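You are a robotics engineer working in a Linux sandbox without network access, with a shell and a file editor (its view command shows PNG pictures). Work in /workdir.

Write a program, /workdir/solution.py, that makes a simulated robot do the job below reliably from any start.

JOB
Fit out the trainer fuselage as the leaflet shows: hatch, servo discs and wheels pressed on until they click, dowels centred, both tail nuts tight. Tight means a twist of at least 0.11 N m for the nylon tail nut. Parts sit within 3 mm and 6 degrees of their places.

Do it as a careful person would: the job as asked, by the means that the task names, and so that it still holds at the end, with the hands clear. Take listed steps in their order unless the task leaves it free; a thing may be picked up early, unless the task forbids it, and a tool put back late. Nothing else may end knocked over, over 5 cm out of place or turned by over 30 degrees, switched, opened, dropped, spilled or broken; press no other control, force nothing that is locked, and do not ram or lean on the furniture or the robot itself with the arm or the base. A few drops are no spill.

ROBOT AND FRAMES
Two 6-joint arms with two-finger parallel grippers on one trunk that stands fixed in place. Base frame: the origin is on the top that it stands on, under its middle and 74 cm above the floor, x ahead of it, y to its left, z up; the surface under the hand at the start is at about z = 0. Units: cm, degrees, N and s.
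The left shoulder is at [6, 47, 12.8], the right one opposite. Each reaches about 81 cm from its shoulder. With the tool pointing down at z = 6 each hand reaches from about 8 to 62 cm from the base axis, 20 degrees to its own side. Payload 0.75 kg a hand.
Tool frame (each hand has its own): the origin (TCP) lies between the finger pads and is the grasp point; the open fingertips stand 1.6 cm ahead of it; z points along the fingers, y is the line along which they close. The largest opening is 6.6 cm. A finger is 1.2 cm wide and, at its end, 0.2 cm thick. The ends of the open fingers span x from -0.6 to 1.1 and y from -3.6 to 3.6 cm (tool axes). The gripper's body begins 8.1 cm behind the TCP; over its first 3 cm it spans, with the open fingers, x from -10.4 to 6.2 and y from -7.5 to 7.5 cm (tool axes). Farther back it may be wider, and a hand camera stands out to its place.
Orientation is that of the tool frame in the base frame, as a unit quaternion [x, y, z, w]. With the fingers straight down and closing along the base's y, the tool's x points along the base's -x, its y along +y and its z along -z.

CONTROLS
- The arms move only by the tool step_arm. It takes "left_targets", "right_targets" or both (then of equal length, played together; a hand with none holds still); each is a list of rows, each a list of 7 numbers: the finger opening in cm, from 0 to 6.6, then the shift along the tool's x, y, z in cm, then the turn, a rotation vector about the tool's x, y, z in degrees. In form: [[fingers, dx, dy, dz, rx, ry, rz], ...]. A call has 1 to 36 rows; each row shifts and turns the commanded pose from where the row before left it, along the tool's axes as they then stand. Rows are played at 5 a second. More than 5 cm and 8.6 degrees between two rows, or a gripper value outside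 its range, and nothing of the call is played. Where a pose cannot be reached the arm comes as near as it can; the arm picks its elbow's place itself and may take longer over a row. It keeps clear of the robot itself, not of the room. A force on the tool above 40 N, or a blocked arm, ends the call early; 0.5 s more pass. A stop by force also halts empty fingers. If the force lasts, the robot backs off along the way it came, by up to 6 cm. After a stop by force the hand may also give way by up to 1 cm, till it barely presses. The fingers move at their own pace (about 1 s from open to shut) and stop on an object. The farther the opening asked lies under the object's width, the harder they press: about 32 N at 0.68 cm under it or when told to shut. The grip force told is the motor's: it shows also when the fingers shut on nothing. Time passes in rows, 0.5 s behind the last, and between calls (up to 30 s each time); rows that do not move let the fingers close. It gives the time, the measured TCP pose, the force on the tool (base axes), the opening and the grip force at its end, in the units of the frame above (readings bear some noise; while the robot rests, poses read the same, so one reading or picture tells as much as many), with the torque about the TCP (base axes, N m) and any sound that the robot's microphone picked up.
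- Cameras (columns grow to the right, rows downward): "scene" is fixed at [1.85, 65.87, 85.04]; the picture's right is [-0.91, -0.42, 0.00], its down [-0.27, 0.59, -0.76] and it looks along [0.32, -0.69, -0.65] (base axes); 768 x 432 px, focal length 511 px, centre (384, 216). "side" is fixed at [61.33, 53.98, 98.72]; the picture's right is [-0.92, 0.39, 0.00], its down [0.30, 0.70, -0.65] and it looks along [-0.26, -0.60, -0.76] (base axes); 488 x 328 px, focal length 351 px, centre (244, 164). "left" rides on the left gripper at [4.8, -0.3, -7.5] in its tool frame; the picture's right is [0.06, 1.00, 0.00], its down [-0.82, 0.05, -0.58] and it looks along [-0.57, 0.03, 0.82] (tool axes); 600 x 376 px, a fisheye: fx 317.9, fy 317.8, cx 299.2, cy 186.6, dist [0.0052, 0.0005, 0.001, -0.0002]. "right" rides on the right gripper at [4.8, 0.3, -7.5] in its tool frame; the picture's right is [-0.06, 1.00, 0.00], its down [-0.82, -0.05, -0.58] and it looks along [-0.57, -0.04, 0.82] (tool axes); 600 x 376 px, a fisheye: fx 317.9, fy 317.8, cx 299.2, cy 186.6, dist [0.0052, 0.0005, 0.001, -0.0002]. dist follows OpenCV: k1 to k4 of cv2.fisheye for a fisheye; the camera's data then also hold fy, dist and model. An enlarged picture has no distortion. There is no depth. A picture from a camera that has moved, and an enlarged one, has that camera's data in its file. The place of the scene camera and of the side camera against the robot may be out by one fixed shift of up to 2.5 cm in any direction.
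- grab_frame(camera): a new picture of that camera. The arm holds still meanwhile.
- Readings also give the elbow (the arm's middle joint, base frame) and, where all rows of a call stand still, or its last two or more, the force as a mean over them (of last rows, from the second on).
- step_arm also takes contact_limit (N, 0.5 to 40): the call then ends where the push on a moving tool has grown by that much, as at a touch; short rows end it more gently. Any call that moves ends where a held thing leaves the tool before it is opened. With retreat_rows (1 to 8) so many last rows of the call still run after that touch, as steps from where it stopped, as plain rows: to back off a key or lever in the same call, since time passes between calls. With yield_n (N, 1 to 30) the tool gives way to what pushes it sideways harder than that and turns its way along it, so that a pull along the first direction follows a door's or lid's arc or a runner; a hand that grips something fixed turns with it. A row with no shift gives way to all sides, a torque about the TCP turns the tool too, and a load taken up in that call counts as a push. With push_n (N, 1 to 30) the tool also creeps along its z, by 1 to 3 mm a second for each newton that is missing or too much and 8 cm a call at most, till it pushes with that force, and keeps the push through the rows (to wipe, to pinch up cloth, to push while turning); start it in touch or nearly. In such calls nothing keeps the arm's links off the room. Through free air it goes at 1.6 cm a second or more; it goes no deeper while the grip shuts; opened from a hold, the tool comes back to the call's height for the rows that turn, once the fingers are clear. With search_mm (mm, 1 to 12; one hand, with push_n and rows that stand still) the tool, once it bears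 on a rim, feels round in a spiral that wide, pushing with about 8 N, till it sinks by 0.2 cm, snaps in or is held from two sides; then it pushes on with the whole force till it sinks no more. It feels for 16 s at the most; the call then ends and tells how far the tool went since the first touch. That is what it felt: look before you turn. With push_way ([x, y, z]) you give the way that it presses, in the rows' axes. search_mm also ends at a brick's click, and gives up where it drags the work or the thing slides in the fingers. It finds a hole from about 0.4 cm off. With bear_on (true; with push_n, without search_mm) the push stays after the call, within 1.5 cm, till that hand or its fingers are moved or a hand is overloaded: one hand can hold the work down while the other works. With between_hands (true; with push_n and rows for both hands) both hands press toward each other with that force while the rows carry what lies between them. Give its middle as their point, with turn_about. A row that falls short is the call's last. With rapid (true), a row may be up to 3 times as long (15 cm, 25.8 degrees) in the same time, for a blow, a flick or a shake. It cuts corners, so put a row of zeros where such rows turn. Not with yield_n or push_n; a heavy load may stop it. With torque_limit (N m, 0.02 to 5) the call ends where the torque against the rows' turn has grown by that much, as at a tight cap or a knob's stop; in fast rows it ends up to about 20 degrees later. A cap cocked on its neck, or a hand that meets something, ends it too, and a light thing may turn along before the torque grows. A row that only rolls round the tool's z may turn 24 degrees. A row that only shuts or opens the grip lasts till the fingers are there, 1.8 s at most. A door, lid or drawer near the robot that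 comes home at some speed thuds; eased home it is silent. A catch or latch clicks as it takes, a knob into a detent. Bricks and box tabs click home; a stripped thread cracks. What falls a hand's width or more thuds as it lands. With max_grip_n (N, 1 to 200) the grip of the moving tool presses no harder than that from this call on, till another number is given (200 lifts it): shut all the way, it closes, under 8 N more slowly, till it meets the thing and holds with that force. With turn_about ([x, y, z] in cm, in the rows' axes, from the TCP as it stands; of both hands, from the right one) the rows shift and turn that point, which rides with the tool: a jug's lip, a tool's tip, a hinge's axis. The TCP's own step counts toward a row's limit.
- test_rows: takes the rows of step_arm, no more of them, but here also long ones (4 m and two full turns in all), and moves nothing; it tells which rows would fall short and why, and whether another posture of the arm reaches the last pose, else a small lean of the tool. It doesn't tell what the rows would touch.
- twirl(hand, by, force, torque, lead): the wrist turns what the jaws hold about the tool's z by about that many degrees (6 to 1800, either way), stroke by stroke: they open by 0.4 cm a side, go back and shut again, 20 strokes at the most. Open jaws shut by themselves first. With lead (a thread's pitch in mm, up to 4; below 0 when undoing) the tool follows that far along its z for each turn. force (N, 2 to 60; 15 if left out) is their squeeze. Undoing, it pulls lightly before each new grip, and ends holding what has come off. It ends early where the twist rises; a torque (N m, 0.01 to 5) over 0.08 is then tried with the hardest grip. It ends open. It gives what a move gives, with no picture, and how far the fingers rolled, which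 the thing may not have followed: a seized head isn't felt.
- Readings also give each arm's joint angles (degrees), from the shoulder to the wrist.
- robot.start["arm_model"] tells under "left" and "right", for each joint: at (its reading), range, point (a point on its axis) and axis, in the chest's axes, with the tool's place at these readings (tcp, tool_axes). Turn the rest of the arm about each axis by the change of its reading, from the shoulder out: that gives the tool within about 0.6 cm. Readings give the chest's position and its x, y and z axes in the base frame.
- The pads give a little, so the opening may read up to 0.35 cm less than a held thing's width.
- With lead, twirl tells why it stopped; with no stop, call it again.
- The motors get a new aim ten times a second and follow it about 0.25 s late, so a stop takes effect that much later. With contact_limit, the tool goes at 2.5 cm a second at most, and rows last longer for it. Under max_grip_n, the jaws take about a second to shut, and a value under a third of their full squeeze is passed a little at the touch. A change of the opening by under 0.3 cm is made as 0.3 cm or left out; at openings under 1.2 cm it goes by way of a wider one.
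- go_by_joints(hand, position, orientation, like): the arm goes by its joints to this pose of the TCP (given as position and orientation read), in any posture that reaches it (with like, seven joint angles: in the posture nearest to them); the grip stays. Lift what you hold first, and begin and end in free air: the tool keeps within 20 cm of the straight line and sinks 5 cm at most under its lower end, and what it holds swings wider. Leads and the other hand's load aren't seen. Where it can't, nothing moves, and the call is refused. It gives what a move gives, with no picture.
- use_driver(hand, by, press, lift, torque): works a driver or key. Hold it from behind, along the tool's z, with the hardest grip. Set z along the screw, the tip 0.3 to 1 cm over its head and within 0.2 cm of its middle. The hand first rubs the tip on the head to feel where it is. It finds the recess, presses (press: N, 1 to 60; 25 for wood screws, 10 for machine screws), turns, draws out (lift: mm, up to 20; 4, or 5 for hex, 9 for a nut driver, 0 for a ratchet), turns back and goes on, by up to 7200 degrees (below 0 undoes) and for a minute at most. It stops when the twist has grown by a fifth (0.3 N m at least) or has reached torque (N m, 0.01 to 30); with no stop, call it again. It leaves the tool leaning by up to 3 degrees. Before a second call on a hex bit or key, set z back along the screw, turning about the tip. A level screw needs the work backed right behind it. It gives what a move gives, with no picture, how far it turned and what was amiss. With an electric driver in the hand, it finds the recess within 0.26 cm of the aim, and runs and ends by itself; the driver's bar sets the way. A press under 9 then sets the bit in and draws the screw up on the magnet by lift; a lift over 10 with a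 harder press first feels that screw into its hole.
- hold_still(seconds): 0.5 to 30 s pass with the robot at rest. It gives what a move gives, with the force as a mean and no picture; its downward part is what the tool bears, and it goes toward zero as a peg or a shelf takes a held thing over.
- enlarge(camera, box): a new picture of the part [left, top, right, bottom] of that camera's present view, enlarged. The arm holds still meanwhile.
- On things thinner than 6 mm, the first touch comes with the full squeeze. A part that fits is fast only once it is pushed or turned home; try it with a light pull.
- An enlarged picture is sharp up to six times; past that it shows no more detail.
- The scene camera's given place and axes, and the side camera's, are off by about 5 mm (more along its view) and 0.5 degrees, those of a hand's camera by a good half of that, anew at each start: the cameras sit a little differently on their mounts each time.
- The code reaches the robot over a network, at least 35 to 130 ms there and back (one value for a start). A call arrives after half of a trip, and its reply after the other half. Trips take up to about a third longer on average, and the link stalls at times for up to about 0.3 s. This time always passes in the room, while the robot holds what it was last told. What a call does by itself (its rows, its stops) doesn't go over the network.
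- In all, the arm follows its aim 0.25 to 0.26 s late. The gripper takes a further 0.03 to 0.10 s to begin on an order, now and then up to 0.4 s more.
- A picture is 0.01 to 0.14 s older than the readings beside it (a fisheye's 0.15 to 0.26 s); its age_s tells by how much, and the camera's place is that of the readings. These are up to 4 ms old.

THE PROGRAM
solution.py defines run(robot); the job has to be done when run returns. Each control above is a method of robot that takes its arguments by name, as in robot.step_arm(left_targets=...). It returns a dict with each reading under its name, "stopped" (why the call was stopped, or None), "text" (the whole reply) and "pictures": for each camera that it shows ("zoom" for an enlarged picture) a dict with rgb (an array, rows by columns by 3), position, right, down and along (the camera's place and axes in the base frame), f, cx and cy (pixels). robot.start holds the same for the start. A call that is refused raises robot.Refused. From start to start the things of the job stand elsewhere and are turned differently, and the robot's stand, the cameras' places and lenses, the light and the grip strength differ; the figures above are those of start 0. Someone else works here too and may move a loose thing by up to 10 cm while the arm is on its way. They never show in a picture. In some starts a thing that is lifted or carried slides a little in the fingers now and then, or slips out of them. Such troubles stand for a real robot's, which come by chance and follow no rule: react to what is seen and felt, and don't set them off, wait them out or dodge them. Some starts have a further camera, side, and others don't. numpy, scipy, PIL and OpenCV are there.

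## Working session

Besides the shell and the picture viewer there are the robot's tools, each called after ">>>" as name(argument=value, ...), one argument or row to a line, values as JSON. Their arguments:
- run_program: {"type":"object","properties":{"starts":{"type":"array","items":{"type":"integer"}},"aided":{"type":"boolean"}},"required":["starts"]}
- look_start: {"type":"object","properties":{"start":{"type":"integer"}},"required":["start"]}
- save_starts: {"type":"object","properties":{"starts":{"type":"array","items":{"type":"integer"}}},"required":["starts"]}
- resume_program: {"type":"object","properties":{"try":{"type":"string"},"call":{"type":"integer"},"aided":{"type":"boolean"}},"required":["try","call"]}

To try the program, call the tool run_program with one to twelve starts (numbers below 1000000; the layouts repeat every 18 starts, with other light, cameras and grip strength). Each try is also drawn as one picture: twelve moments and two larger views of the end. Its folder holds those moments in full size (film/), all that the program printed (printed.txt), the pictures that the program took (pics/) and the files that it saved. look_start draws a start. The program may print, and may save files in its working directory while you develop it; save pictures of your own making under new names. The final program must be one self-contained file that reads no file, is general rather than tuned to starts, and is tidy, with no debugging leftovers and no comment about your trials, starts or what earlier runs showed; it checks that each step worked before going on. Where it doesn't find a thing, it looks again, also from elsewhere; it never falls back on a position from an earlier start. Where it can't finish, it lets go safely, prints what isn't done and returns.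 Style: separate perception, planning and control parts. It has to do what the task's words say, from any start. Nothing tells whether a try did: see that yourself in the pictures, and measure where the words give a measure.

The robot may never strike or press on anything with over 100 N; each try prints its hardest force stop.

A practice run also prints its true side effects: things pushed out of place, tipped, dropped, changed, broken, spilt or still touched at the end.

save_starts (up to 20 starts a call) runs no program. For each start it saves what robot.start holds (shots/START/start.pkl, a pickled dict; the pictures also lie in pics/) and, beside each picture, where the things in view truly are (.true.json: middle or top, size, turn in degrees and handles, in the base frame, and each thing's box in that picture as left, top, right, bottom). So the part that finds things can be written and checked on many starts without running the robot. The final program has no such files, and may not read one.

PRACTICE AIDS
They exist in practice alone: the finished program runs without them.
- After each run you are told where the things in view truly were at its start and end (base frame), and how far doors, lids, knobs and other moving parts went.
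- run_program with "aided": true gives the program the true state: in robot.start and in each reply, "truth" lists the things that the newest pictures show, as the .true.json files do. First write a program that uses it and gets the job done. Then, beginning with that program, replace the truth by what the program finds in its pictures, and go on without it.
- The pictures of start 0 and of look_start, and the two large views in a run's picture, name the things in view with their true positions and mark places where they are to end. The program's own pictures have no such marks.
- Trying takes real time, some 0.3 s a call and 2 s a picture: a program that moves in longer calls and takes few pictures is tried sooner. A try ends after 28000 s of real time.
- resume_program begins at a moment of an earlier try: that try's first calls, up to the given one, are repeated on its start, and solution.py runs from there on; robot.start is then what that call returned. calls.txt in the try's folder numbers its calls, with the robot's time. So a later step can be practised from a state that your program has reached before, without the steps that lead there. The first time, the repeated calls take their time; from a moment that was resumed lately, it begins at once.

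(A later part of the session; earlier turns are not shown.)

>>> run_program(
  starts=[4,5,6,7],
  aided=true,
)

```text
start 4: the program ran to its end; ended at 272 s after 149 calls; force stops 0; side effects: none; picture: runs/024_start4/film.png
truly, at the start (base frame, cm): fuel tank middle [36.5, 19.7, 1.9], turned -116.0 degrees; receiver pack middle [26.5, -25.9, 1.4], turned -78.0 degrees; radio receiver middle [33.8, -26.2, 0.9], turned -117.0 degrees; tray servo middle [20.4, -30.7, 2.1], turned -92.0 degrees; tray servo middle [24.5, -38.1, 2.1], turned -82.0 degrees; tray servo middle [25.4, -44.4, 2.1], turned -77.0 degrees; wing dowel middle [32.8, -11.0, 1.9], turned -94.0 degrees; wing dowel middle [32.5, -14.2, 1.9], turned -94.0 degrees; tailplane middle [26.7, -62.8, 2.1], turned -97.0 degrees; tail fin middle [61.1, 8.6, 5.6], turned -111.0 degrees; tank hatch middle [19.9, -6.6, 1.1], turned -95.0 degrees; servo disc middle [34.3, -32.0, 0.5], turned -74.0 degrees; servo disc middle [28.3, -30.8, 0.5], turned -93.0 degrees; servo disc middle [34.3, -42.5, 0.5], turned -113.0 degrees; nylon tail nut middle [33.9, -51.9, 0.6], turned -122.0 degrees; nylon tail nut middle [25.7, -54.9, 0.6], turned -96.0 degrees
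truly, at the end (base frame, cm): fuel tank middle [36.5, 19.7, 1.9], turned -116.0 degrees; receiver pack middle [26.5, -25.9, 1.4], turned -78.0 degrees; radio receiver middle [33.8, -26.2, 0.9], turned -117.0 degrees; tray servo middle [20.4, -30.7, 2.1], turned -92.0 degrees; tray servo middle [24.5, -38.1, 2.1], turned -82.0 degrees; tray servo middle [25.4, -44.4, 2.1], turned -77.0 degrees; wing dowel middle [32.8, -11.0, 1.9], turned -94.0 degrees; wing dowel middle [32.5, -14.2, 1.9], turned -94.0 degrees; tailplane middle [44.1, -52.6, 13.6], turned -90.0 degrees; tail fin middle [61.1, 8.6, 5.6], turned -111.0 degrees; tank hatch middle [19.9, -6.6, 1.1], turned -95.0 degrees; servo disc middle [34.3, -32.0, 0.5], turned -74.0 degrees; servo disc middle [28.3, -30.8, 0.5], turned -93.0 degrees; servo disc middle [34.3, -42.5, 0.5], turned -113.0 degrees; nylon tail nut middle [29.5, 5.7, 0.6], turned -129.0 degrees; nylon tail nut middle [16.4, 4.9, 0.6], turned -78.0 degrees
FAILED no grip reaches both the part and its place
real 335 cpu 72

start 5: the program ran to its end; ended at 609 s after 382 calls; force stops 0; side effects: none; picture: runs/024_start5/film.png
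truly, at the start (base frame, cm): fuel tank middle [33.4, 28.2, 1.9], turned -104.0 degrees; receiver pack middle [23.6, -14.4, 1.4], turned -74.0 degrees; radio receiver middle [32.0, -6.6, 0.9], turned -90.0 degrees; tray servo middle [26.2, -22.4, 2.1], turned -62.0 degrees; tray servo middle [25.2, -28.9, 2.1], turned -89.0 degrees; tray servo middle [34.9, -39.5, 2.1], turned -116.0 degrees; wing dowel middle [32.4, 0.5, 1.9], turned -90.0 degrees; wing dowel middle [32.5, -2.7, 1.9], turned -90.0 degrees; tailplane middle [28.6, -52.2, 2.1], turned -88.0 degrees; tail fin middle [57.8, 25.6, 5.6], turned -93.0 degrees; tank hatch middle [31.0, 12.9, 1.1], turned -103.0 degrees; servo disc middle [32.7, -19.7, 0.5], turned -78.0 degrees; servo disc middle [34.8, -24.4, 0.5], turned -100.0 degrees; servo disc middle [33.1, -34.3, 0.5], turned -89.0 degrees; nylon tail nut middle [18.8, -34.2, 0.6], turned -85.0 degrees; nylon tail nut middle [22.9, -37.5, 0.6], turned -80.0 degrees
truly, at the end (base frame, cm): fuel tank middle [33.4, 28.2, 1.9], turned -104.0 degrees; receiver pack middle [23.6, -14.4, 1.4], turned -74.0 degrees; radio receiver middle [32.0, -6.6, 0.9], turned -90.0 degrees; tray servo middle [26.2, -22.4, 2.1], turned -62.0 degrees; tray servo middle [25.2, -28.9, 2.1], turned -89.0 degrees; tray servo middle [34.9, -39.5, 2.1], turned -116.0 degrees; wing dowel middle [32.4, 0.5, 1.9], turned -90.0 degrees; wing dowel middle [32.5, -2.7, 1.9], turned -90.0 degrees; tailplane middle [44.0, -42.6, 13.6], turned -90.0 degrees; tail fin middle [43.9, -43.0, 19.5], turned -91.0 degrees; tank hatch middle [31.0, 12.9, 1.1], turned -103.0 degrees; servo disc middle [32.7, -19.7, 0.5], turned -78.0 degrees; servo disc middle [34.8, -24.4, 0.5],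 turned -100.0 degrees; servo disc middle [33.1, -34.3, 0.5], turned -89.0 degrees; nylon tail nut middle [47.1, -42.9, 16.4], turned -154.0 degrees; main wheel middle [56.4, -3.2, 2.7], turned -89.0 degrees
right wheel TROUBLE out of reach
right wheel TROUBLE out of reach
right wheel TROUBLE out of reach
right wheel TROUBLE out of reach
right wheel TROUBLE out of reach
FAILED no grip reaches both the part and its place
right tail nut TROUBLE out of reach
right tail nut TROUBLE it does not go in
FAILED it was not found
real 656 cpu 126

start 6: the program ran to its end; ended at 1171 s after 602 calls; force stops 0; side effects: none; picture: runs/024_start6/film.png
truly, at the start (base frame, cm): fuel tank middle [32.0, 37.6, 1.9], turned -78.0 degrees; receiver pack middle [17.4, -8.9, 1.4], turned -101.0 degrees; radio receiver middle [27.6, -7.3, 0.9], turned -89.0 degrees; tray servo middle [17.9, -14.4, 2.1], turned -104.0 degrees; tray servo middle [21.2, -22.6, 2.1], turned -60.0 degrees; tray servo middle [32.6, -36.6, 2.1], turned -114.0 degrees; wing dowel middle [24.4, 3.7, 1.9], turned -111.0 degrees; wing dowel middle [23.3, 0.7, 1.9], turned -111.0 degrees; tailplane middle [33.8, -53.5, 2.1], turned -96.0 degrees; tail fin middle [53.6, 25.9, 5.6], turned -53.0 degrees; tank hatch middle [20.4, 15.3, 1.1], turned -107.0 degrees; servo disc middle [27.0, -14.3, 0.5], turned -83.0 degrees; servo disc middle [28.9, -22.4, 0.5], turned -95.0 degrees; servo disc middle [28.3, -27.5, 0.5], turned -74.0 degrees; nylon tail nut middle [21.8, -32.2, 0.6], turned -119.0 degrees; nylon tail nut middle [25.7, -42.2, 0.6], turned -99.0 degrees
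truly, at the end (base frame, cm): fuel tank middle [32.0, 37.6, 1.9], turned -78.0 degrees; receiver pack middle [17.4, -8.9, 1.4], turned -101.0 degrees; radio receiver middle [27.6, -7.3, 0.9], turned -89.0 degrees; tray servo middle [17.9, -14.4, 2.1], turned -104.0 degrees; tray servo middle [21.2, -22.6, 2.1], turned -60.0 degrees; tray servo middle [32.6, -36.6, 2.1], turned -114.0 degrees; wing dowel middle [24.4, 3.7, 1.9], turned -111.0 degrees; wing dowel middle [23.3, 0.7, 1.9], turned -111.0 degrees; tailplane middle [33.3, -54.6, 2.1], turned -91.0 degrees; tail fin middle [9.7, 19.6, 5.6], turned -47.0 degrees; tank hatch middle [20.4, 15.3, 1.1], turned -107.0 degrees; servo disc middle [27.0, -14.3, 0.5], turned -83.0 degrees; servo disc middle [28.9, -22.4, 0.5], turned -95.0 degrees; servo disc middle [28.3, -27.5, 0.5], turned -74.0 degrees; nylon tail nut middle [35.7, -37.8, 14.8], turned -25.0 degrees; nylon tail nut middle [34.9, -37.7, 16.0], turned 144.0 degrees
tailplane TROUBLE it slipped out of the fingers
FAILED no grip reaches both the part and its place
FAILED no grip reaches both the part and its place
left tail nut TROUBLE stopped in row 7 (right hand): the held thing left the tool; the commanded pose is now the measured one
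left tail nut strokes 31 0.13 [0.13 0.07 0.13 0.19 0.06 0.12] 
real 1104 cpu 86

start 7: the program ran to its end; ended at 397 s after 164 calls; force stops 0; side effects: none; picture: runs/024_start7/film.png
truly, at the start (base frame, cm): fuel tank middle [32.1, 28.3, 1.9], turned -109.0 degrees; receiver pack middle [20.7, -13.3, 1.4], turned -118.0 degrees; radio receiver middle [28.6, -15.2, 0.9], turned -88.0 degrees; tray servo middle [18.6, -22.6, 2.1], turned -99.0 degrees; tray servo middle [17.9, -27.1, 2.1], turned -90.0 degrees; tray servo middle [27.6, -39.4, 2.1], turned -87.0 degrees; wing dowel middle [25.6, -2.3, 1.9], turned -99.0 degrees; wing dowel middle [25.1, -5.5, 1.9], turned -99.0 degrees; tailplane middle [41.1, -54.2, 2.1], turned -111.0 degrees; tail fin middle [51.9, 17.9, 5.6], turned -76.0 degrees; tank hatch middle [26.4, 8.6, 1.1], turned -104.0 degrees; servo disc middle [30.4, -22.0, 0.5], turned -95.0 degrees; servo disc middle [24.7, -26.0, 0.5], turned -99.0 degrees; servo disc middle [23.3, -33.7, 0.5], turned -86.0 degrees; nylon tail nut middle [16.2, -32.6, 0.6], turned -115.0 degrees; nylon tail nut middle [22.0, -44.0, 0.6], turned -122.0 degrees
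truly, at the end (base frame, cm): fuel tank middle [32.1, 28.3, 1.9], turned -109.0 degrees; receiver pack middle [20.7, -13.3, 1.4], turned -118.0 degrees; radio receiver middle [28.6, -15.2, 0.9], turned -88.0 degrees; tray servo middle [18.6, -22.6, 2.1], turned -99.0 degrees; tray servo middle [17.9, -27.1, 2.1], turned -90.0 degrees; tray servo middle [27.6, -39.4, 2.1], turned -87.0 degrees; wing dowel middle [25.6, -2.3, 1.9], turned -99.0 degrees; wing dowel middle [25.1, -5.5, 1.9], turned -99.0 degrees; tailplane middle [39.0, -42.6, 13.6], turned -90.0 degrees; tail fin middle [51.9, 17.9, 5.6], turned -76.0 degrees; tank hatch middle [26.4, 8.6, 1.1], turned -104.0 degrees; servo disc middle [30.4, -22.0, 0.5], turned -95.0 degrees; servo disc middle [24.7, -26.0, 0.5], turned -99.0 degrees; servo disc middle [23.3, -33.7, 0.5], turned -86.0 degrees; nylon tail nut middle [16.2, -32.6, 0.6], turned -115.0 degrees; nylon tail nut middle [13.0, -14.7, 0.6], turned -132.0 degrees
right wheel TROUBLE out of reach
right wheel TROUBLE out of reach
FAILED it was not found
FAILED it was not found
fin TROUBLE it is not where it was
fin TROUBLE it is not where it was
fin TROUBLE it is not where it was
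fin TROUBLE it is not where it was
fin TROUBLE it is not where it was
real 439 cpu 117
```

```bash
cd /workdir && ls && wc -l src/*.py dev/*.py && cat build.sh && cat src/70_job.py
```

```text
__pycache__
body.py
build.sh
dev
devlib.py
montage.py
pics
runs
shots
solution.py
src
start0
v
   103 src/10_geometry.py
    58 src/15_arm.py
   108 src/20_solids.py
    66 src/30_shapes.py
    75 src/32_parts.py
   208 src/40_fit.py
   175 src/42_detect.py
    95 src/44_calibration.py
   129 src/46_scene.py
    68 src/50_room.py
   134 src/52_grips.py
   214 src/54_plan.py
   139 src/60_hand.py
   315 src/70_job.py
    87 dev/ba0.py
     6 dev/cal0.py
    70 dev/common.py
    24 dev/det.py
    15 dev/err.py
    12 dev/err2.py
    45 dev/err3.py
    30 dev/feas.py
    33 dev/fing.py
    43 dev/fus.py
    19 dev/fus2.py
    24 dev/grip.py
    19 dev/holes.py
    22 dev/lab.py
     6 dev/mkscenes.py
    17 dev/nutfeas.py
    14 dev/nutmap.py
    60 dev/parts.py
    25 dev/plantest.py
     9 dev/pr.py
    19 dev/prop.py
    19 dev/refit.py
    16 dev/refit2.py
     4 dev/resume.py
    32 dev/show.py
     3 dev/starts.py
    15 dev/stiff.py
     6 dev/sub.py
     8 dev/t1.py
     8 dev/tp.py
    97 dev/trace.py
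    19 dev/wave.py
    16 dev/wheelmap.py
     3 dev/which.py
     9 dev/why.py
     7 dev/x1.py
    17 dev/x2.py
    20 dev/x3.py
  2785 total
#!/bin/sh
# usage: build.sh [dev files...]
cd /workdir && cat src/*.py "$@" > solution.py && python -m py_compile solution.py && wc -l solution.py


# ======================================================================================================
# THE JOB
# ======================================================================================================
WIDE, CLOSE = [95, 0, 505, 10], [100, 0, 500, 200]
FUSELAGE_VIEWS = [("right", (-25, 2, 10)), ("right", (-50, 0, 10)), ("left", (-6, 2, 10))]
TABLE_VIEWS = [(14, -9), (15, 12), (14, 27), (-6, 22), (-26, 22), (-46, 21), (-65, 14), (-66, -2)]


class Job:
    def __init__(self, robot):
        self.robot, self.calibration, self.scene = robot, Calibration(robot.start), Scene()
        self.planner = Planner(self.calibration, self.scene)
        self.hands = {side: Hand(robot, self.calibration, side) for side in SIDES}

    # ---- moving and looking
    def go(self, hand, joints, opening=None):
        hand.fingers = hand.fingers if opening is None else opening
        balls = hand.balls() if opening is None else np.vstack([hand.balls(), hand.balls(opening)])
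        hand.travel(self.planner.route(hand.side, hand.joints, joints, balls, hand.load))

    def move(self, hand, tool, opening=None):
        """Takes a tool to a pose, after sending the other arm home."""
        for other in self.hands.values():
            if other is not hand and np.abs(other.joints - PARKED[other.side]).max() > 5:
                self.go(other, PARKED[other.side])
        joints = self.calibration.joints(hand.side, tool)
        if np.isnan(joints).any():
            raise Trouble("out of reach")
        self.go(hand, joints, opening)

    def look(self, hand, box):
        return Sight(self.calibration, hand.side, self.robot.enlarge(camera=hand.side, box=box)["pictures"]["zoom"], hand.opening)

    def look_at(self, point, sides=SIDES, distance=38):
        side, tool = self.planner.view(np.array(point, float), distance, sides)
        self.move(self.hands[side], tool, MAX_OPENING)
        return self.look(self.hands[side], WIDE)

    # ---- finding things
    def survey(self):
        picture = Picture(self.robot.start["pictures"]["scene"])
        colouring = Colouring(picture, inverse(self.calibration.fuselage) @ picture.camera)
        self.calibration.move_fuselage(notice_fuselage(colouring, (24, 15, 20)))
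        sights = []
        for side, point in FUSELAGE_VIEWS:
            sight = self.look_at(point, [side], 34)
            sight.fix_on_fingers()
            if not sights:
                self.calibration.move_fuselage(notice_fuselage(sight.colouring(), (9, 6, 4), sight.hand()))
            if not sight.fix_on_fuselage():
                raise Trouble("the fuselage was not found")
            sights.append(sight)
        sights = []
        for x, y in TABLE_VIEWS:
            sights.append(self.look_at((x, y, 0), ["left" if x > -15 else "right"]))
            sights[-1].fix_on_fuselage()
        for thing in self.scene.adopt([thing for sight in sights for thing in sight.candidates(KIT)]):
            self.scene.stands += placed(thing.kind.stand, thing.pose)

    def update_from(self, sight):
        """Forgets the loose things that a picture should show and doesn't, and takes in the missing ones that it shows."""
        sight.fix_on_fuselage(self.scene.solids())
        for thing in list(self.scene.loose):
            if sight.shows(thing):
                seen = sight.measure(thing, thing.leeway(0.2, 2), self.scene.solids(thing))
                if seen.quality < 0.5:
                    self.scene.loose.remove(thing)
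        self.scene.adopt(sight.candidates([kind for kind in KIT if self.scene.missing(kind)]))

    def find_again(self, thing):
        """Looks for a thing that has moved: first where it was, then farther and farther from there."""
        if thing in self.scene.loose:
            self.scene.loose.remove(thing)
        last = thing.centre[:2]
        for x, y in [last, *sorted(TABLE_VIEWS, key=lambda view: np.linalg.norm(view - last))]:
            self.update_from(self.look_at((x, y, 0)))
            if not self.scene.missing(thing.kind):
                return

    # ---- picking up
    def pick(self, plan):
        hand, thing, grip = self.hands[plan.side], plan.thing, plan.grip
        back = approach_distance(thing.kind, grip)
        self.move(hand, plan.pick(back), grip.open)
        thing.pose = plan.lying
        seen = self.look(hand, CLOSE).measure(thing, thing.leeway(0.4, 4), self.scene.solids(thing))
        if seen.quality < 0.6:
            raise Trouble("it is not where it was")
        thing.pose = plan.lying = seen.pose
        way = plan.pick()[:3, 2]
        for before, trust in ((1.5, 0), (0.8, 1), (0.2, 0.7)):
            hand.creep(plan.pick(back - 2.2), way, before, trust)
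        if back > 4:
            hand.stroke(plan.pick(back - 2), plan.pick(1.2), 0.7)
        hand.creep(plan.pick(0.6), way, 0.05, 0.6)
        hand.creep(plan.pick(), way, 0)
        hand.set_fingers(0)
        print(thing.kind.name, "grip miss", hand.miss(plan.pick(), (0.3, 0, 1.6)), "width", hand.opening - grip.width)
        if abs(hand.opening - grip.width + 0.15) > 0.4 or hand.opening < 0.15:
            raise Trouble("the fingers missed it")
        hand.load, hand.hold, hand.span = thing, inverse(hand.tool) @ thing.pose, hand.opening
        hand.slide(self.planner.lift(hand.side, hand.tool, hand.balls(), thing))
        self.check_hold(hand)

    def check_hold(self, hand):
        """Measures how the load sits in the fingers; gives the picture."""
        sight, kind, others = self.look(hand, CLOSE), hand.load.kind, self.scene.solids(hand.load)
        tip = shift(0.3, 0, 1.2)
        held = sight.measure_held(kind, hand.hold, doubt(0.15, 2.5, tip), others)
        if held.quality < 0.85:
            slid = sight.measure_held(kind, hand.hold, doubt([0.5, 0.1, 0.5], [2.5, 8, 2.5], tip), others)
            held = slid if slid.quality > held.quality + 0.06 else held
        if held.quality < 0.5:
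            raise Trouble("it is not in the hand as it was")
        hand.hold, sight.carried = held.pose, placed(kind.solids, held.pose)
        return sight

    # ---- putting in
    def take_bearings(self, hand):
        self.check_hold(hand).fix_on_fuselage(self.scene.solids(hand.load))

    def enter(self, hand, plan, gate):
        """Finds the way through a gate; gives the offset at which it was found."""
        seat, aims, way = plan.seat, Aims(plan.seat, gate), plan.seat.way
        entry, points = seat.before(gate.before) @ plan.seated, apply(inverse(plan.seated) @ seat.pose, gate.points)
        tool = lambda: offset @ entry @ inverse(hand.hold)
        tip = lambda: apply(hand.hold, points.mean(0))
        misses = lambda: hand.miss(tool(), apply(hand.hold, points))
        for attempt in range(8):
            offset, hand.sounds = aims.best(), ""
            for _ in range(3):
                for before, trust in ((1.6, 0), (1.1, 1), (0.65, 0.7)):
                    hand.creep(tool(), way, before, trust)
                self.take_bearings(hand)
                hand.creep(tool(), way, 0.25)
                if np.linalg.norm(np.cross(misses().mean(0), way)) < 0.8 * gate.capture:
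                    break
            hand.creep(tool(), way, -0.15)
            tried = hand.tool @ hand.hold @ inverse(entry)
            print(seat.name, "try", attempt, "miss", misses().mean(0))
            if gate.before < 0.6:
                if not seat.clicks or self.press(hand, seat.before(-gate.before) @ tool(), tip(), way):
                    return offset
            else:
                hand.creep(tool(), way, -0.55)
                for last in (False, True):
                    if min(misses() @ way) > 0.3:
                        self.take_bearings(hand)
                    if min(misses() @ way) > 0.3:
                        return offset
                    if not last:
                        hand.wiggle(seat.before(-misses().mean(0) @ way) @ tool(), tip(), way, 7)
                        hand.creep(tool(), way, -0.7)
                        print("wiggled", misses().mean(0))
            aims.rule_out(tried)
        raise Trouble("it does not go in")

    @staticmethod
    def press(hand, goal, point, way):
        """Pushes harder and harder till a click is heard, and lets up again."""
        for force in (10, 18, 26):
            if not hand.clicked():
                hand.wiggle(goal, point, way, force)
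                print("press", force, hand.miss(goal, point), hand.sounds)
        hand.push(goal, point, np.outer([6, 0, 0], way))
        return hand.clicked()

    def insert(self, hand, plan):
        seat, offset = plan.seat, np.eye(4)
        tool = lambda before: offset @ seat.before(before) @ plan.seated @ inverse(hand.hold)
        short = lambda: -hand.miss(tool(0), hand.hold[:3, 3]) @ seat.way
        self.move(hand, tool(seat.clear))
        self.take_bearings(hand)
        for gate, onward in zip(seat.gates, [gate.before + 1.8 for gate in seat.gates[1:]] + [seat.short]):
            offset = self.enter(hand, plan, gate)
            for _ in range(8):
                now = short()
                if now < onward + 0.15 or gate.before < 0.6:
                    break
                goal = max(now - 1.5, onward - 0.05)
                hand.stroke(tool(now), tool(goal))
                if short() > goal + 0.3:
                    hand.wiggle(tool(short()), hand.hold[:3, 3], seat.way, 7)
                    print("stuck", now, goal, short())
                if short() > now - 0.1:
                    break
        if seat.kind is DOWEL:
            for _ in range(4):
                self.take_bearings(hand)
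                if abs(short()) < 0.08:
                    break
                hand.creep(tool(-0.5 * short()), np.sign(short()) * seat.way, 0)
        print(seat.name, "short", short(), hand.sounds)
        if seat.clicks and seat.depth > 1 and not seat.short:
            self.press(hand, tool(0), hand.hold[:3, 3], seat.way)
        self.let_go(hand, plan)

    def let_go(self, hand, plan):
        thing, seat = hand.load, plan.seat
        thing.pose, hand.load = hand.tool @ hand.hold, None
        hand.set_fingers(plan.grip.loose)
        if seat.kind is WHEEL and seat.clicks and not hand.clicked():
            self.shove(hand, plan)
        self.back_off(hand, approach_distance(seat.kind, plan.grip))

    def shove(self, hand, plan):
        """Pushes a wheel home along its axle with the edges of the half open fingers."""
        seat, wheel, fingers = plan.seat, Room(placed(WHEEL.solids, plan.seated)), hand_balls(4.5)
        edge = next(d for d in np.arange(0.8, 4, 0.05) if wheel.gap(moved_balls(seat.before(d) @ plan.put(), fingers), 1) > 0)
        tool = lambda before: seat.before(edge + before) @ plan.put()
        short = (seat.pose[:3, 3] - plan.thing.pose[:3, 3]) @ seat.way
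        hand.slide(tool(short + 0.3), 0.4)
        hand.set_fingers(4.5)
        hand.stroke(tool(short + 0.3), tool(0.1), 0.25)
        print("shoved", edge, short, hand.miss(tool(0), (0.3, 0, 0.8)), hand.sounds)
        self.press(hand, tool(0), (0.5, 0, 0.8), seat.way)
        plan.thing.pose = plan.seated
        hand.slide(tool(0.9), 0.4)

    def back_off(self, hand, distance):
        hand.slide(self.planner.withdrawal(hand.side, hand.tool, hand.balls(), distance))

    def inspect(self, hand, plan):
        """Whether the part that was just let go is seen to sit in its place."""
        thing, seat, sight = plan.thing, plan.seat, self.look(hand, CLOSE)
        sight.fix_on_fuselage(self.scene.solids())
        seen = sight.measure(thing, doubt(0.2, 2.5, pose(thing.centre)), self.scene.solids(thing))
        off = apply(seen.pose, seat.kind.centre) - apply(plan.seated, seat.kind.centre)
        print(seat.name, "seen", seen.quality, off, angle_between(seen.pose, plan.seated))
        if seen.quality < 0.45:
            raise Trouble("it is not where it was put")
        thing.pose = seen.pose
        return np.linalg.norm(off) < 0.3 and (hand.clicked() or not seat.clicks)

    # ---- tightening
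    def tighten(self, nut, seat):
        side, tools = self.planner.swing(nut, seat)
        hand, twists = self.hands[side], []
        self.move(hand, tools[0] @ shift(z=-3), NUT_OPENING)
        self.look(hand, CLOSE).fix_on_fuselage(self.scene.solids())
        for before, trust in ((1.5, 0), (0.8, 1), (0.2, 0.7), (0, 0.5)):
            hand.creep(tools[0], tools[0][:3, 2], before, trust)
        path = self.calibration.joints(side, tools)
        pieces = np.array_split(np.arange(1, len(path)), (len(path) + 4) // 6)
        print(seat.name, "swing", len(path), tools[0][:3, 2], tools[-1][:3, 2])
        for stroke in range(3200 // (5 * len(path) - 15)):
            miss = hand.miss(tools[0], (0.3, 0, 1.2)) @ tools[0][:3, :3]
            hand.set_fingers(0)
            for piece in pieces:
                hand.follow(path[piece[0] - 1:piece[-1] + 1])
                twists.append(hand.twist())
                if len(twists) > 5 and twists[-1] > np.median(twists) + 0.2:
                    break
            LOG.append(dict(kind="print", text=f"{stroke} {miss} {np.array(twists[-len(pieces):])} {hand.opening} {hand.sounds}"))
            hand.set_fingers(NUT_OPENING)
            hand.follow(path[piece[-1]::-1])
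            hand.bias = np.clip(hand.bias + 0.6 * (hand.joints - path[0]), -1.5, 1.5)
            if len(twists) > 5 and min(twists[-3:]) > np.median(twists) + 0.2:
                break
        print(seat.name, "strokes", stroke, np.median(twists), np.array(twists[-6:]), hand.sounds)
        self.back_off(hand, 3)
        sight = self.look(hand, CLOSE)
        sight.fix_on_fuselage(self.scene.solids())
        seen = sight.measure(nut, doubt(0.2, 1, pose(nut.centre)), self.scene.solids(nut))
        print(seat.name, "seen", seen.quality, seen.pose[:3, 3] - seat.pose[:3, 3])

    # ---- the steps
    def carry_out(self, plan):
        hand = self.hands[plan.side]
        self.pick(plan)
        self.insert(hand, plan)
        return self.inspect(hand, plan)

    def recover(self, thing):
        for hand in self.hands.values():
            if hand.load or hand.fingers == 0:
                hand.load = None
                hand.set_fingers(hand.opening + 1.3)
                self.back_off(hand, 4)
        self.find_again(thing)

    def fit_part(self, seat):
        for attempt in range(5):
            things = [thing for thing in self.scene.loose if thing.kind is seat.kind]
            covered = [thing for thing in self.planner.covered(seat) if thing.kind is NUT] if seat.kind is TAILPLANE else []
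            if not things:
                raise Trouble("it was not found")
            plan = covered and self.planner.relay(covered[0], SEATS[15]) or self.planner.choose(things, seat)
            try:
                if (self.carry_out(plan) or seat.kind is NUT) and plan.seat is seat:
                    self.scene.loose.remove(plan.thing)
                    self.scene.fitted.append(plan.thing)
                    if seat.kind is NUT:
                        self.tighten(plan.thing, seat)
                    return
                if plan.seat is seat:
                    print(seat.name, "NOT SEATED")
                    self.scene.loose.remove(plan.thing)
                    self.scene.fitted.append(plan.thing)
                    return
            except Trouble as trouble:
                print(seat.name, "TROUBLE", trouble)
                self.recover(plan.thing)


def run(robot):
    job = Job(robot)
    job.survey()
    for seat in SEATS:
        try:
            job.fit_part(seat)
        except Trouble as trouble:
            print(seat.name, "FAILED", trouble)
```

```bash
cd /workdir && cat src/60_hand.py
```

```text
# ======================================================================================================
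# CONTROL: one arm. Its soft joints sag, and trail their aims by an amount that depends on the way they last went.
# ======================================================================================================
def signs(values):
    return np.where(values > 0, 1, -1)


class Hand:
    SOFTNESS = np.array([0.68, 0.26, 0.24, 1.1, 0.45, 2.8])  # degrees for a newton metre

    def __init__(self, robot, calibration, side):
        self.robot, self.calibration, self.side, self.arm = robot, calibration, side, calibration.arms[side]
        self.ways, self.bias, self.fingers = np.zeros(6), np.zeros(6), MAX_OPENING
        self.load, self.hold, self.span, self.sounds = None, None, 0.0, ""
        self.read(robot.start)
        self.send(self.joints)

    def read(self, reply):
        self.reply, self.joints = reply, self.arm.solve(read_pose(reply, self.side))
        self.opening = reply[self.side + "_gripper_width"]
        self.sounds += str(reply.get("heard") or "")
        if reply.get("stopped"):
            self.command = read_pose(reply, self.side)
        if self.load and self.opening < self.span - min(0.8, 0.6 * self.span):
            self.load.pose, self.load = self.tool @ self.hold, None
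            raise Trouble("it slipped out of the fingers")
        if reply.get("stopped"):
            raise Trouble(reply["stopped"])

    @property
    def tool(self):
        return self.calibration.tool(self.side, self.joints)

    def balls(self, opening=None):
        fingers = hand_balls(self.opening if opening is None else opening)
        return np.vstack([fingers, moved_balls(self.hold, SKINS[self.load.kind])]) if self.load else fingers

    def lag(self, joints, ways):
        upper, fore, hand = np.sin(np.radians([joints[1] + self.arm.bend, joints[1] + joints[2], joints[1] + joints[2] + joints[4]]))
        sag = np.array([0, 0.8 * upper + 0.65 * fore + 0.15 * hand, 0.52 * fore + 0.35 * hand, 0, 0.2 * hand, 0])
        return sag + self.bias - ways * np.array([0.34, 0.17 + 0.47 * abs(sag[1]), 0.45, 0.15, 0.15, 0.2])

    def send(self, joints):
        """Has the joints go straight to these readings, which is the most exact way to make a short move."""
        self.command = self.arm.tool(joints - self.lag(joints, self.ways))
        self.read(self.robot.go_by_joints(hand=self.side, position=self.command[:3, 3].tolist(), like=self.reply[self.side + "_joint angles"],
                                          orientation=Rotation.from_matrix(self.command[:3, :3]).as_quat().tolist()))

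    def play(self, poses, **options):
        """Sends poses (as the robot reads them) in rows."""
        rows = []
        for goal in poses:
            start = self.command
            count = int(max(np.linalg.norm(goal[:3, 3] - start[:3, 3]) / 4.8, angle_between(start, goal) / 8.3)) + 1
            for n in range(1, count + 1):
                step, self.command = inverse(self.command) @ blend(start, goal, n / count), blend(start, goal, n / count)
                rows.append([float(v) for v in (self.fingers, *step[:3, 3], *np.degrees(turn_vector(step)))])
        for first in range(0, len(rows), 36):
            self.read(self.robot.step_arm(**{self.side + "_targets": rows[first:first + 36]}, **options))
            if "out of reach" in self.reply["text"]:
                self.command = read_pose(self.reply, self.side)
                raise Trouble("out of reach")

    def follow(self, path, **options):
        """Has the joints themselves follow a path of readings, and come to rest."""
        poses = []
        for before, after in zip(path, path[1:]):
            self.ways = np.where(np.abs(after - before) > 0.02, signs(after - before), self.ways)
            poses.append(self.arm.tool(after - self.lag(after, self.ways)))
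        self.play(poses + poses[-1:], **options)

    def travel(self, corners):
        """Goes by way of corners in joint space, slowly near both ends."""
        marks = np.r_[0, np.cumsum([self.arm.sweep(*pair) for pair in zip(corners, corners[1:])])]
        stops = [0.0]
        while stops[-1] < marks[-1]:
            stops.append(stops[-1] + min(3.6, 1.2 + 0.5 * stops[-1], 0.7 + 0.35 * (marks[-1] - stops[-1])))
        stops = np.array(stops) * marks[-1] / max(stops[-1], 1e-9)
        self.follow(np.array([np.interp(stops, marks, joint) for joint in np.transpose(corners)]).T)

    def line(self, start, goal, step):
        count = int(max(np.linalg.norm(goal[:3, 3] - start[:3, 3]), angle_between(start, goal) / 4) / step) + 1
        path = self.calibration.joints(self.side, np.array([blend(start, goal, n / count) for n in range(count + 1)]))
        if np.isnan(path).any():
            raise Trouble("out of reach")
        return path

    def slide(self, goal, step=1.0):
        """Moves the tool in a straight line through free air."""
        self.follow(self.line(self.tool, goal, step))

    def stroke(self, start, goal, step=0.4, **options):
        """Goes on from where the tool has homed in, perhaps into touch."""
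        self.follow(self.line(start, goal, step), **options)

    def miss(self, goal, point):
        return apply(self.tool, point) - apply(goal, point)

    def creep(self, goal, way, before, trust=0.5):
        """One step of an approach along `way` on which each joint keeps turning one way; `trust` is how much of the
        step's error is put down to the joints' lag. With none, the joints take up their places for the approach."""
        near, end, onward = self.calibration.joints(self.side, np.array([pose(d * way) @ goal for d in (-before, 0, 1)]))
        ways, start = signs(onward - end), self.joints
        aim = near if before < 0.3 else end - ways * np.maximum(ways * (end - near), 0.4 * before)
        if np.isnan(aim + onward).any():
            raise Trouble("out of reach")
        self.ways = ways if trust or before < 0.3 else signs(aim - start)
        self.send(aim)
        if before > 0:
            told = (self.ways * (self.joints - start) > 0.08) | (self.ways * (aim - self.joints) > 0)
            self.bias = np.clip(self.bias + (trust or 0.7) * told * (self.joints - aim), -1.5, 1.5)

    def push(self, goal, point, forces):
        """Aims so far beyond a pose that the tool, held there at one of its points, pushes with these forces in turn."""
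        joints, turn = self.calibration.joints(self.side, goal), self.calibration.fuselage[:3, :3]
        forces, at = np.asarray(forces) @ turn.T, apply(self.arm.tool(joints), point)
        torques = np.c_[forces, np.cross(at, forces)] @ np.degrees(self.arm.twists(joints)) / 100
        self.play([self.arm.tool(joints - self.lag(joints, self.ways) + self.SOFTNESS * torque) for torque in torques])

    def wiggle(self, goal, point, way, force):
        """Pushes along `way` while nudging the tool round and round, so that friction does not keep it from giving way."""
        first = unit(np.cross(way, [1, 0, 0]))
        turns, sizes = np.radians(np.arange(11) * 72), np.array([0, 2, 4, 4, 4, 4, 4, 3, 1.5, 0, 0])
        nudges = sizes[:, None] * (np.outer(np.cos(turns), first) + np.outer(np.sin(turns), np.cross(way, first)))
        self.ways = np.zeros(6)
        self.push(goal, point, np.outer(np.minimum(1, 0.4 + 0.2 * np.arange(11)), force * way) + nudges)

    def set_fingers(self, opening, **options):
        self.fingers = float(np.clip(opening, 0, MAX_OPENING))
        self.play([self.command], **options)

    def twist(self):
        """The torque that the wrist's roll bears against a clockwise turn."""
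        return -np.dot(self.reply[self.side + "_moment"], read_pose(self.reply, self.side)[:3, 2])

    def clicked(self):
        return "snap" in self.sounds or "click" in self.sounds
```

```bash
cd /workdir && cat src/54_plan.py
```

```text
# ======================================================================================================
# PLANNING: grasps, views and routes
# ======================================================================================================
PARKED = {"left": np.array([0, -28, 104, 0, 100, 0.0]), "right": np.array([15, -28, 104, 0, 100, 0.0])}
SKINS = {kind: skin(kind.solids, 0.4 + kind.radius / 15) for kind in KIT}


class Trouble(Exception):
    """Something did not go as planned."""


class Plan:
    """A hand and a grip, with the poses that the part is deemed to have where it lies and where it goes."""

    def __init__(self, cost, side, grip, thing, lying, seat, seated):
        self.cost, self.side, self.grip = cost, side, grip
        self.thing, self.lying, self.seat, self.seated = thing, lying, seat, seated

    def pick(self, back=0.0):
        return self.lying @ self.grip.tool @ shift(z=-back)

    def put(self):
        return self.seated @ self.grip.tool


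def approach_distance(kind, grip):
    """How far the tool has to draw back for its fingertips to be well clear of the part."""
    points = apply(inverse(grip.tool), SKINS[kind][:, :3])
    return 1.6 - points[np.abs(points[:, 0]) < 2, 2].min() + 2.5


class Planner:
    def __init__(self, calibration, scene):
        self.calibration, self.scene = calibration, scene

    def room(self, without=None, more=(), table=0.0):
        """Everything in the way, with the robot's mast and the feet of its arms; the table may be deemed lower."""
        robot = [rod(5.8, "z", (0, 0), (0, 9), "black", sides=12), rod(2.6, "z", (0, 0), (0, 110), "black", sides=8)]
        robot += [rod(radius, "z", arm.shoulder[:2], (0, top), "black", sides=12)
                  for arm in self.calibration.arms.values() for radius, top in ((11, 2.5), (7.5, 15))]
        return Room(placed(BENCH[:1], shift(z=table)) + BENCH[1:] + FUSELAGE.solids + self.scene.solids(without) + list(more)
                    + placed(robot, inverse(self.calibration.fuselage)))

    def slack(self, side, tools):
        """Degrees left to the joints' limits; the elbow's nearness to the end wall counts as such a limit."""
        arm, joints = self.calibration.arms[side], self.calibration.joints(side, tools)
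        way, raised = np.radians(joints[..., 0] - heading(self.calibration.fuselage)), np.radians(joints[..., 1])
        reach = np.minimum(*[(30 * np.sin(raised) + ahead * np.cos(raised)) * np.cos(way) for ahead in (0, 6)])
        room = apply(inverse(self.calibration.fuselage), arm.shoulder)[0] + reach - 2 * np.abs(np.sin(way)) - 4.2 - END_WALL
        return np.fmin(arm.slack(joints), 3 + 8 * (room - 0.3))

    def costs(self, room, stations, openings, least):
        """For each hand the cost of each row of tool poses, by their nearness to joint limits and to things."""
        slack = {side: self.slack(side, stations).min(-1) for side in SIDES}
        gaps = np.full(len(stations), -1.0)
        for index in np.nonzero(np.maximum(*slack.values()) > 3)[0]:
            gaps[index] = 1.0
            for tool in stations[index]:
                if gaps[index] > least:
                    gaps[index] = room.hand_gap(tool, openings[index], gaps[index])
        tightness = np.where(gaps > least, 3 * (1 - gaps) ** 3, np.inf)
        return {side: tightness + np.where(s > 3, (np.maximum(28 - s, 0) / 11) ** 2, np.inf) for side, s in slack.items()}

    def grip_costs(self, kind, where, room, stations, opening, least):
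        """For each hand and grip, the cost and the best of the poses that the part may be deemed to have."""
        poses, grips = where @ likenesses(kind), GRIPS[kind]
        tools = np.array([stations(like @ grip.tool, grip) for grip in grips for like in poses])
        costs = self.costs(room, tools, np.repeat([opening(grip) for grip in grips], len(poses)), least)
        steep = np.degrees(np.arccos(np.clip(-tools[:, 0, 2, 2], -1, 1))) / 90
        costs = {side: (cost + steep ** 2).reshape(len(grips), -1) for side, cost in costs.items()}
        return {side: (cost.min(1), poses[cost.argmin(1)]) for side, cost in costs.items()}

    def pick_costs(self, thing):
        backs = {grip: approach_distance(thing.kind, grip) for grip in GRIPS[thing.kind]}
        stations = lambda tool, grip: [tool, tool @ shift(z=-1.5), tool @ shift(z=-backs[grip]), shift(z=3) @ tool]
        return self.grip_costs(thing.kind, thing.pose, self.room(thing, table=-0.8), stations, lambda grip: grip.open, 0.1)

    def seat_costs(self, seat):
        stations = lambda tool, grip: [*(seat.before(before) @ tool for before in (seat.short, seat.depth, seat.clear)),
                                       seat.before(seat.short) @ tool @ shift(z=-2.5)]
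        return self.grip_costs(seat.kind, seat.pose, self.room(table=-0.8), stations, lambda grip: grip.loose, -0.12)

    @staticmethod
    def join(thing, picks, seat, seats):
        """The best way to take a thing to a seat with one grip."""
        plans = [Plan(picks[side][0][n] + seats[side][0][n] + grip.cost, side, grip, thing, picks[side][1][n], seat, seats[side][1][n])
                 for side in SIDES for n, grip in enumerate(GRIPS[thing.kind])]
        return min(plans, key=lambda plan: plan.cost)

    def choose(self, things, seat):
        """The best plan for one of these things; it may take the thing to a spot on the table for a new grip first."""
        seats, picks = self.seat_costs(seat), {thing: self.pick_costs(thing) for thing in things}
        best = min((self.join(thing, picks[thing], seat, seats) for thing in things), key=lambda plan: plan.cost)
        if best.cost > 9 and not seat.kind.stand:
            thing = min(things, key=lambda t: min(cost.min() for cost, _ in picks[t].values()))
            best = self.relay(thing, seat, best.cost - 3) or best
        if not np.isfinite(best.cost):
            raise Trouble("no grip reaches both the part and its place")
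        return best

    def relay(self, thing, seat, least=np.inf):
        """A plan to move a thing to a spot from which it is easily taken to its seat."""
        picks, seats, best = self.pick_costs(thing), self.seat_costs(seat), None
        enough = 2.5 + sum(min(cost.min() for cost, _ in costs.values()) for costs in (picks, seats))
        for spot in self.free_spots(thing, 30):
            first = self.join(thing, picks, spot, self.seat_costs(spot))
            if first.cost < least:
                there = Thing(thing.kind, spot.pose)
                total = first.cost + self.join(there, self.pick_costs(there), seat, seats).cost
                if total < least:
                    best, least = first, total
            if least < enough:
                break
        return best

    def covered(self, seat):
        """The loose things that will be hard to get at once a seat above them is filled."""
        roof = Room(placed(seat.kind.solids, shift(z=-seat.pose[2, 3]) @ seat.pose))
        return [thing for thing in self.scene.loose
                if thing.kind is not seat.kind and roof.gap(moved_balls(thing.pose, SKINS[thing.kind]), 6) < 6]

    def free_spots(self, thing, count):
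        room, spots = self.room(thing, table=-9), []
        for x, y, turn in RANDOM.uniform((-35, 12, -70), (10, 30, 70), (10 * count, 3)):
            spot = Seat("spot", thing.kind, (x, y, 0), [Gate(0, 0.4)], 2.5)
            spot.pose = spot.pose @ spin("z", turn)
            if len(spots) < count and room.gap(moved_balls(spot.pose, SKINS[thing.kind]), 3) >= 3:
                spots.append(spot)
        return spots

    def swing(self, nut, seat):
        """The hand, and its tool poses along the widest clockwise stroke that there is room for round a nut."""
        room, best = self.room(nut), (0, None, None)
        for side, grip in itertools.product(SIDES, GRIPS[NUT]):
            tools = np.array([shift(z=0.1) @ seat.pose @ spin("z", -yaw) @ grip.tool for yaw in range(0, 360, 5)])
            free = [slack > 4 and room.hand_gap(tool, NUT_OPENING, 0.3) > 0.2 for tool, slack in zip(tools, self.slack(side, tools))]
            for first in np.nonzero(free)[0]:
                count = min(np.argmin(np.roll(free, -first)), 23)
                if count - grip.cost > best[0]:
                    best = count - grip.cost, side, np.roll(tools, -first, 0)[:count]
        if best[0] < 4:
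            raise Trouble("there is no room to turn it")
        return best[1:]

    def view(self, point, distance, sides=SIDES):
        """A hand and a tool pose whose camera looks down on a point."""
        room, options = self.room(), []
        for side in sides:
            outward = point - apply(inverse(self.calibration.fuselage), self.calibration.arms[side].shoulder)
            for swing, tilt, share in itertools.product((0, -45, 45, -90, 90), range(-10, 51, 10), (1, 0.8)):
                turn = spin("z", np.degrees(np.arctan2(outward[1], outward[0])) + swing) @ spin("y", 180 - tilt)
                tool = pose(point) @ turn @ shift(-4.8, 0, 7.5 - share * distance)
                slack = self.slack(side, tool)
                if slack > 5:
                    options.append(((tilt / 30) ** 2 + abs(swing) / 90 + 4 * (1 - share) + 5 / slack, side, tool))
        for _, side, tool in sorted(options, key=lambda option: option[0]):
            if self.gap(room, side, self.calibration.joints(side, tool), hand_balls(MAX_OPENING), 2.5) >= 2.5:
                return side, tool
        raise Trouble("no view of that place")

    def gap(self, room, side, joints, balls, most):
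        links = self.calibration.links(side, joints)
        most = room.gap(moved_balls(links[-1], balls), most)
        return room.gap(arm_balls(links), room.gap(moved_balls(links[-1], BODY_BALLS), most))

    def freest(self, side, start, moves, balls, without=None):
        """The first of these straight moves that takes the hand no nearer to things, or else the best of them."""
        room, ranks = self.room(without), []
        now = min(self.gap(room, side, self.calibration.joints(side, start), balls, 1) - 0.1, 0.6)
        for goal in moves:
            path = self.calibration.joints(side, np.array([blend(start, goal, share) for share in (0.3, 0.6, 1)]))
            if self.calibration.arms[side].slack(path).min() > -4:
                ranks.append((min(self.gap(room, side, joints, balls, now) for joints in path), goal))
                if ranks[-1][0] >= now:
                    return goal
        return max(ranks, key=lambda rank: rank[0], default=(0, start))[1]

    def lift(self, side, tool, balls, thing):
        return self.freest(side, tool, [shift(z=height) @ tool for height in (3.5, 2.5, 1.5)], balls, thing)

    def withdrawal(self, side, tool, balls, distance):
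        moves = [move for share in (1, 0.6, 0.3) for move in (tool @ shift(z=-share * distance), shift(z=share * distance) @ tool)]
        return self.freest(side, tool, moves, balls)

    def route(self, side, start, goal, balls, without=None):
        """Joint readings from start to goal by up to two corners; the margin to things grows from both ends."""
        room, arm = self.room(without), self.calibration.arms[side]
        ends = [(joints, self.gap(room, side, joints, balls, 3)) for joints in (start, goal)]

        def free(first, last, margin):
            count = int(arm.sweep(first, last) / 1.2) + 2
            for joints in np.linspace(first, last, count)[np.argsort(np.arange(count) * 0.618 % 1)]:
                wanted = min(margin, *(gap - 0.15 + 0.08 * margin * arm.sweep(joints, end) for end, gap in ends))
                if self.gap(room, side, joints, balls, wanted) < wanted - 1e-6:
                    return False
            return True

        def corners(end, margin):
            moves = [np.array([0, -lift, fold * lift, 0, (1 - fold) * lift * level, 0])
                     for lift in (5, 10, 17, 25, 35) for fold, level in ((0, 0), (0.5, 0), (0, 1))]
            moves += list(RANDOM.normal((0, -12, 0, 0, 0, 0), (9, 8, 12, 8, 12, 12), (60, 6)))
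            found = (end + move for move in moves if arm.slack(end + move) > min(3, arm.slack(end)) and free(end, end + move, margin))
            return [end] + list(itertools.islice(found, 12))

        for margin in (2.5, 1.5, 0.8, 0.3):
            if free(start, goal, margin):
                return [start, goal]
            pairs = itertools.product(corners(start, margin), corners(goal, margin))
            for first, last in sorted(pairs, key=lambda p: arm.sweep(start, p[0]) + arm.sweep(*p) + arm.sweep(p[1], goal)):
                if free(first, last, margin):
                    return [start, first, last, goal]
        raise Trouble("no free route")
```

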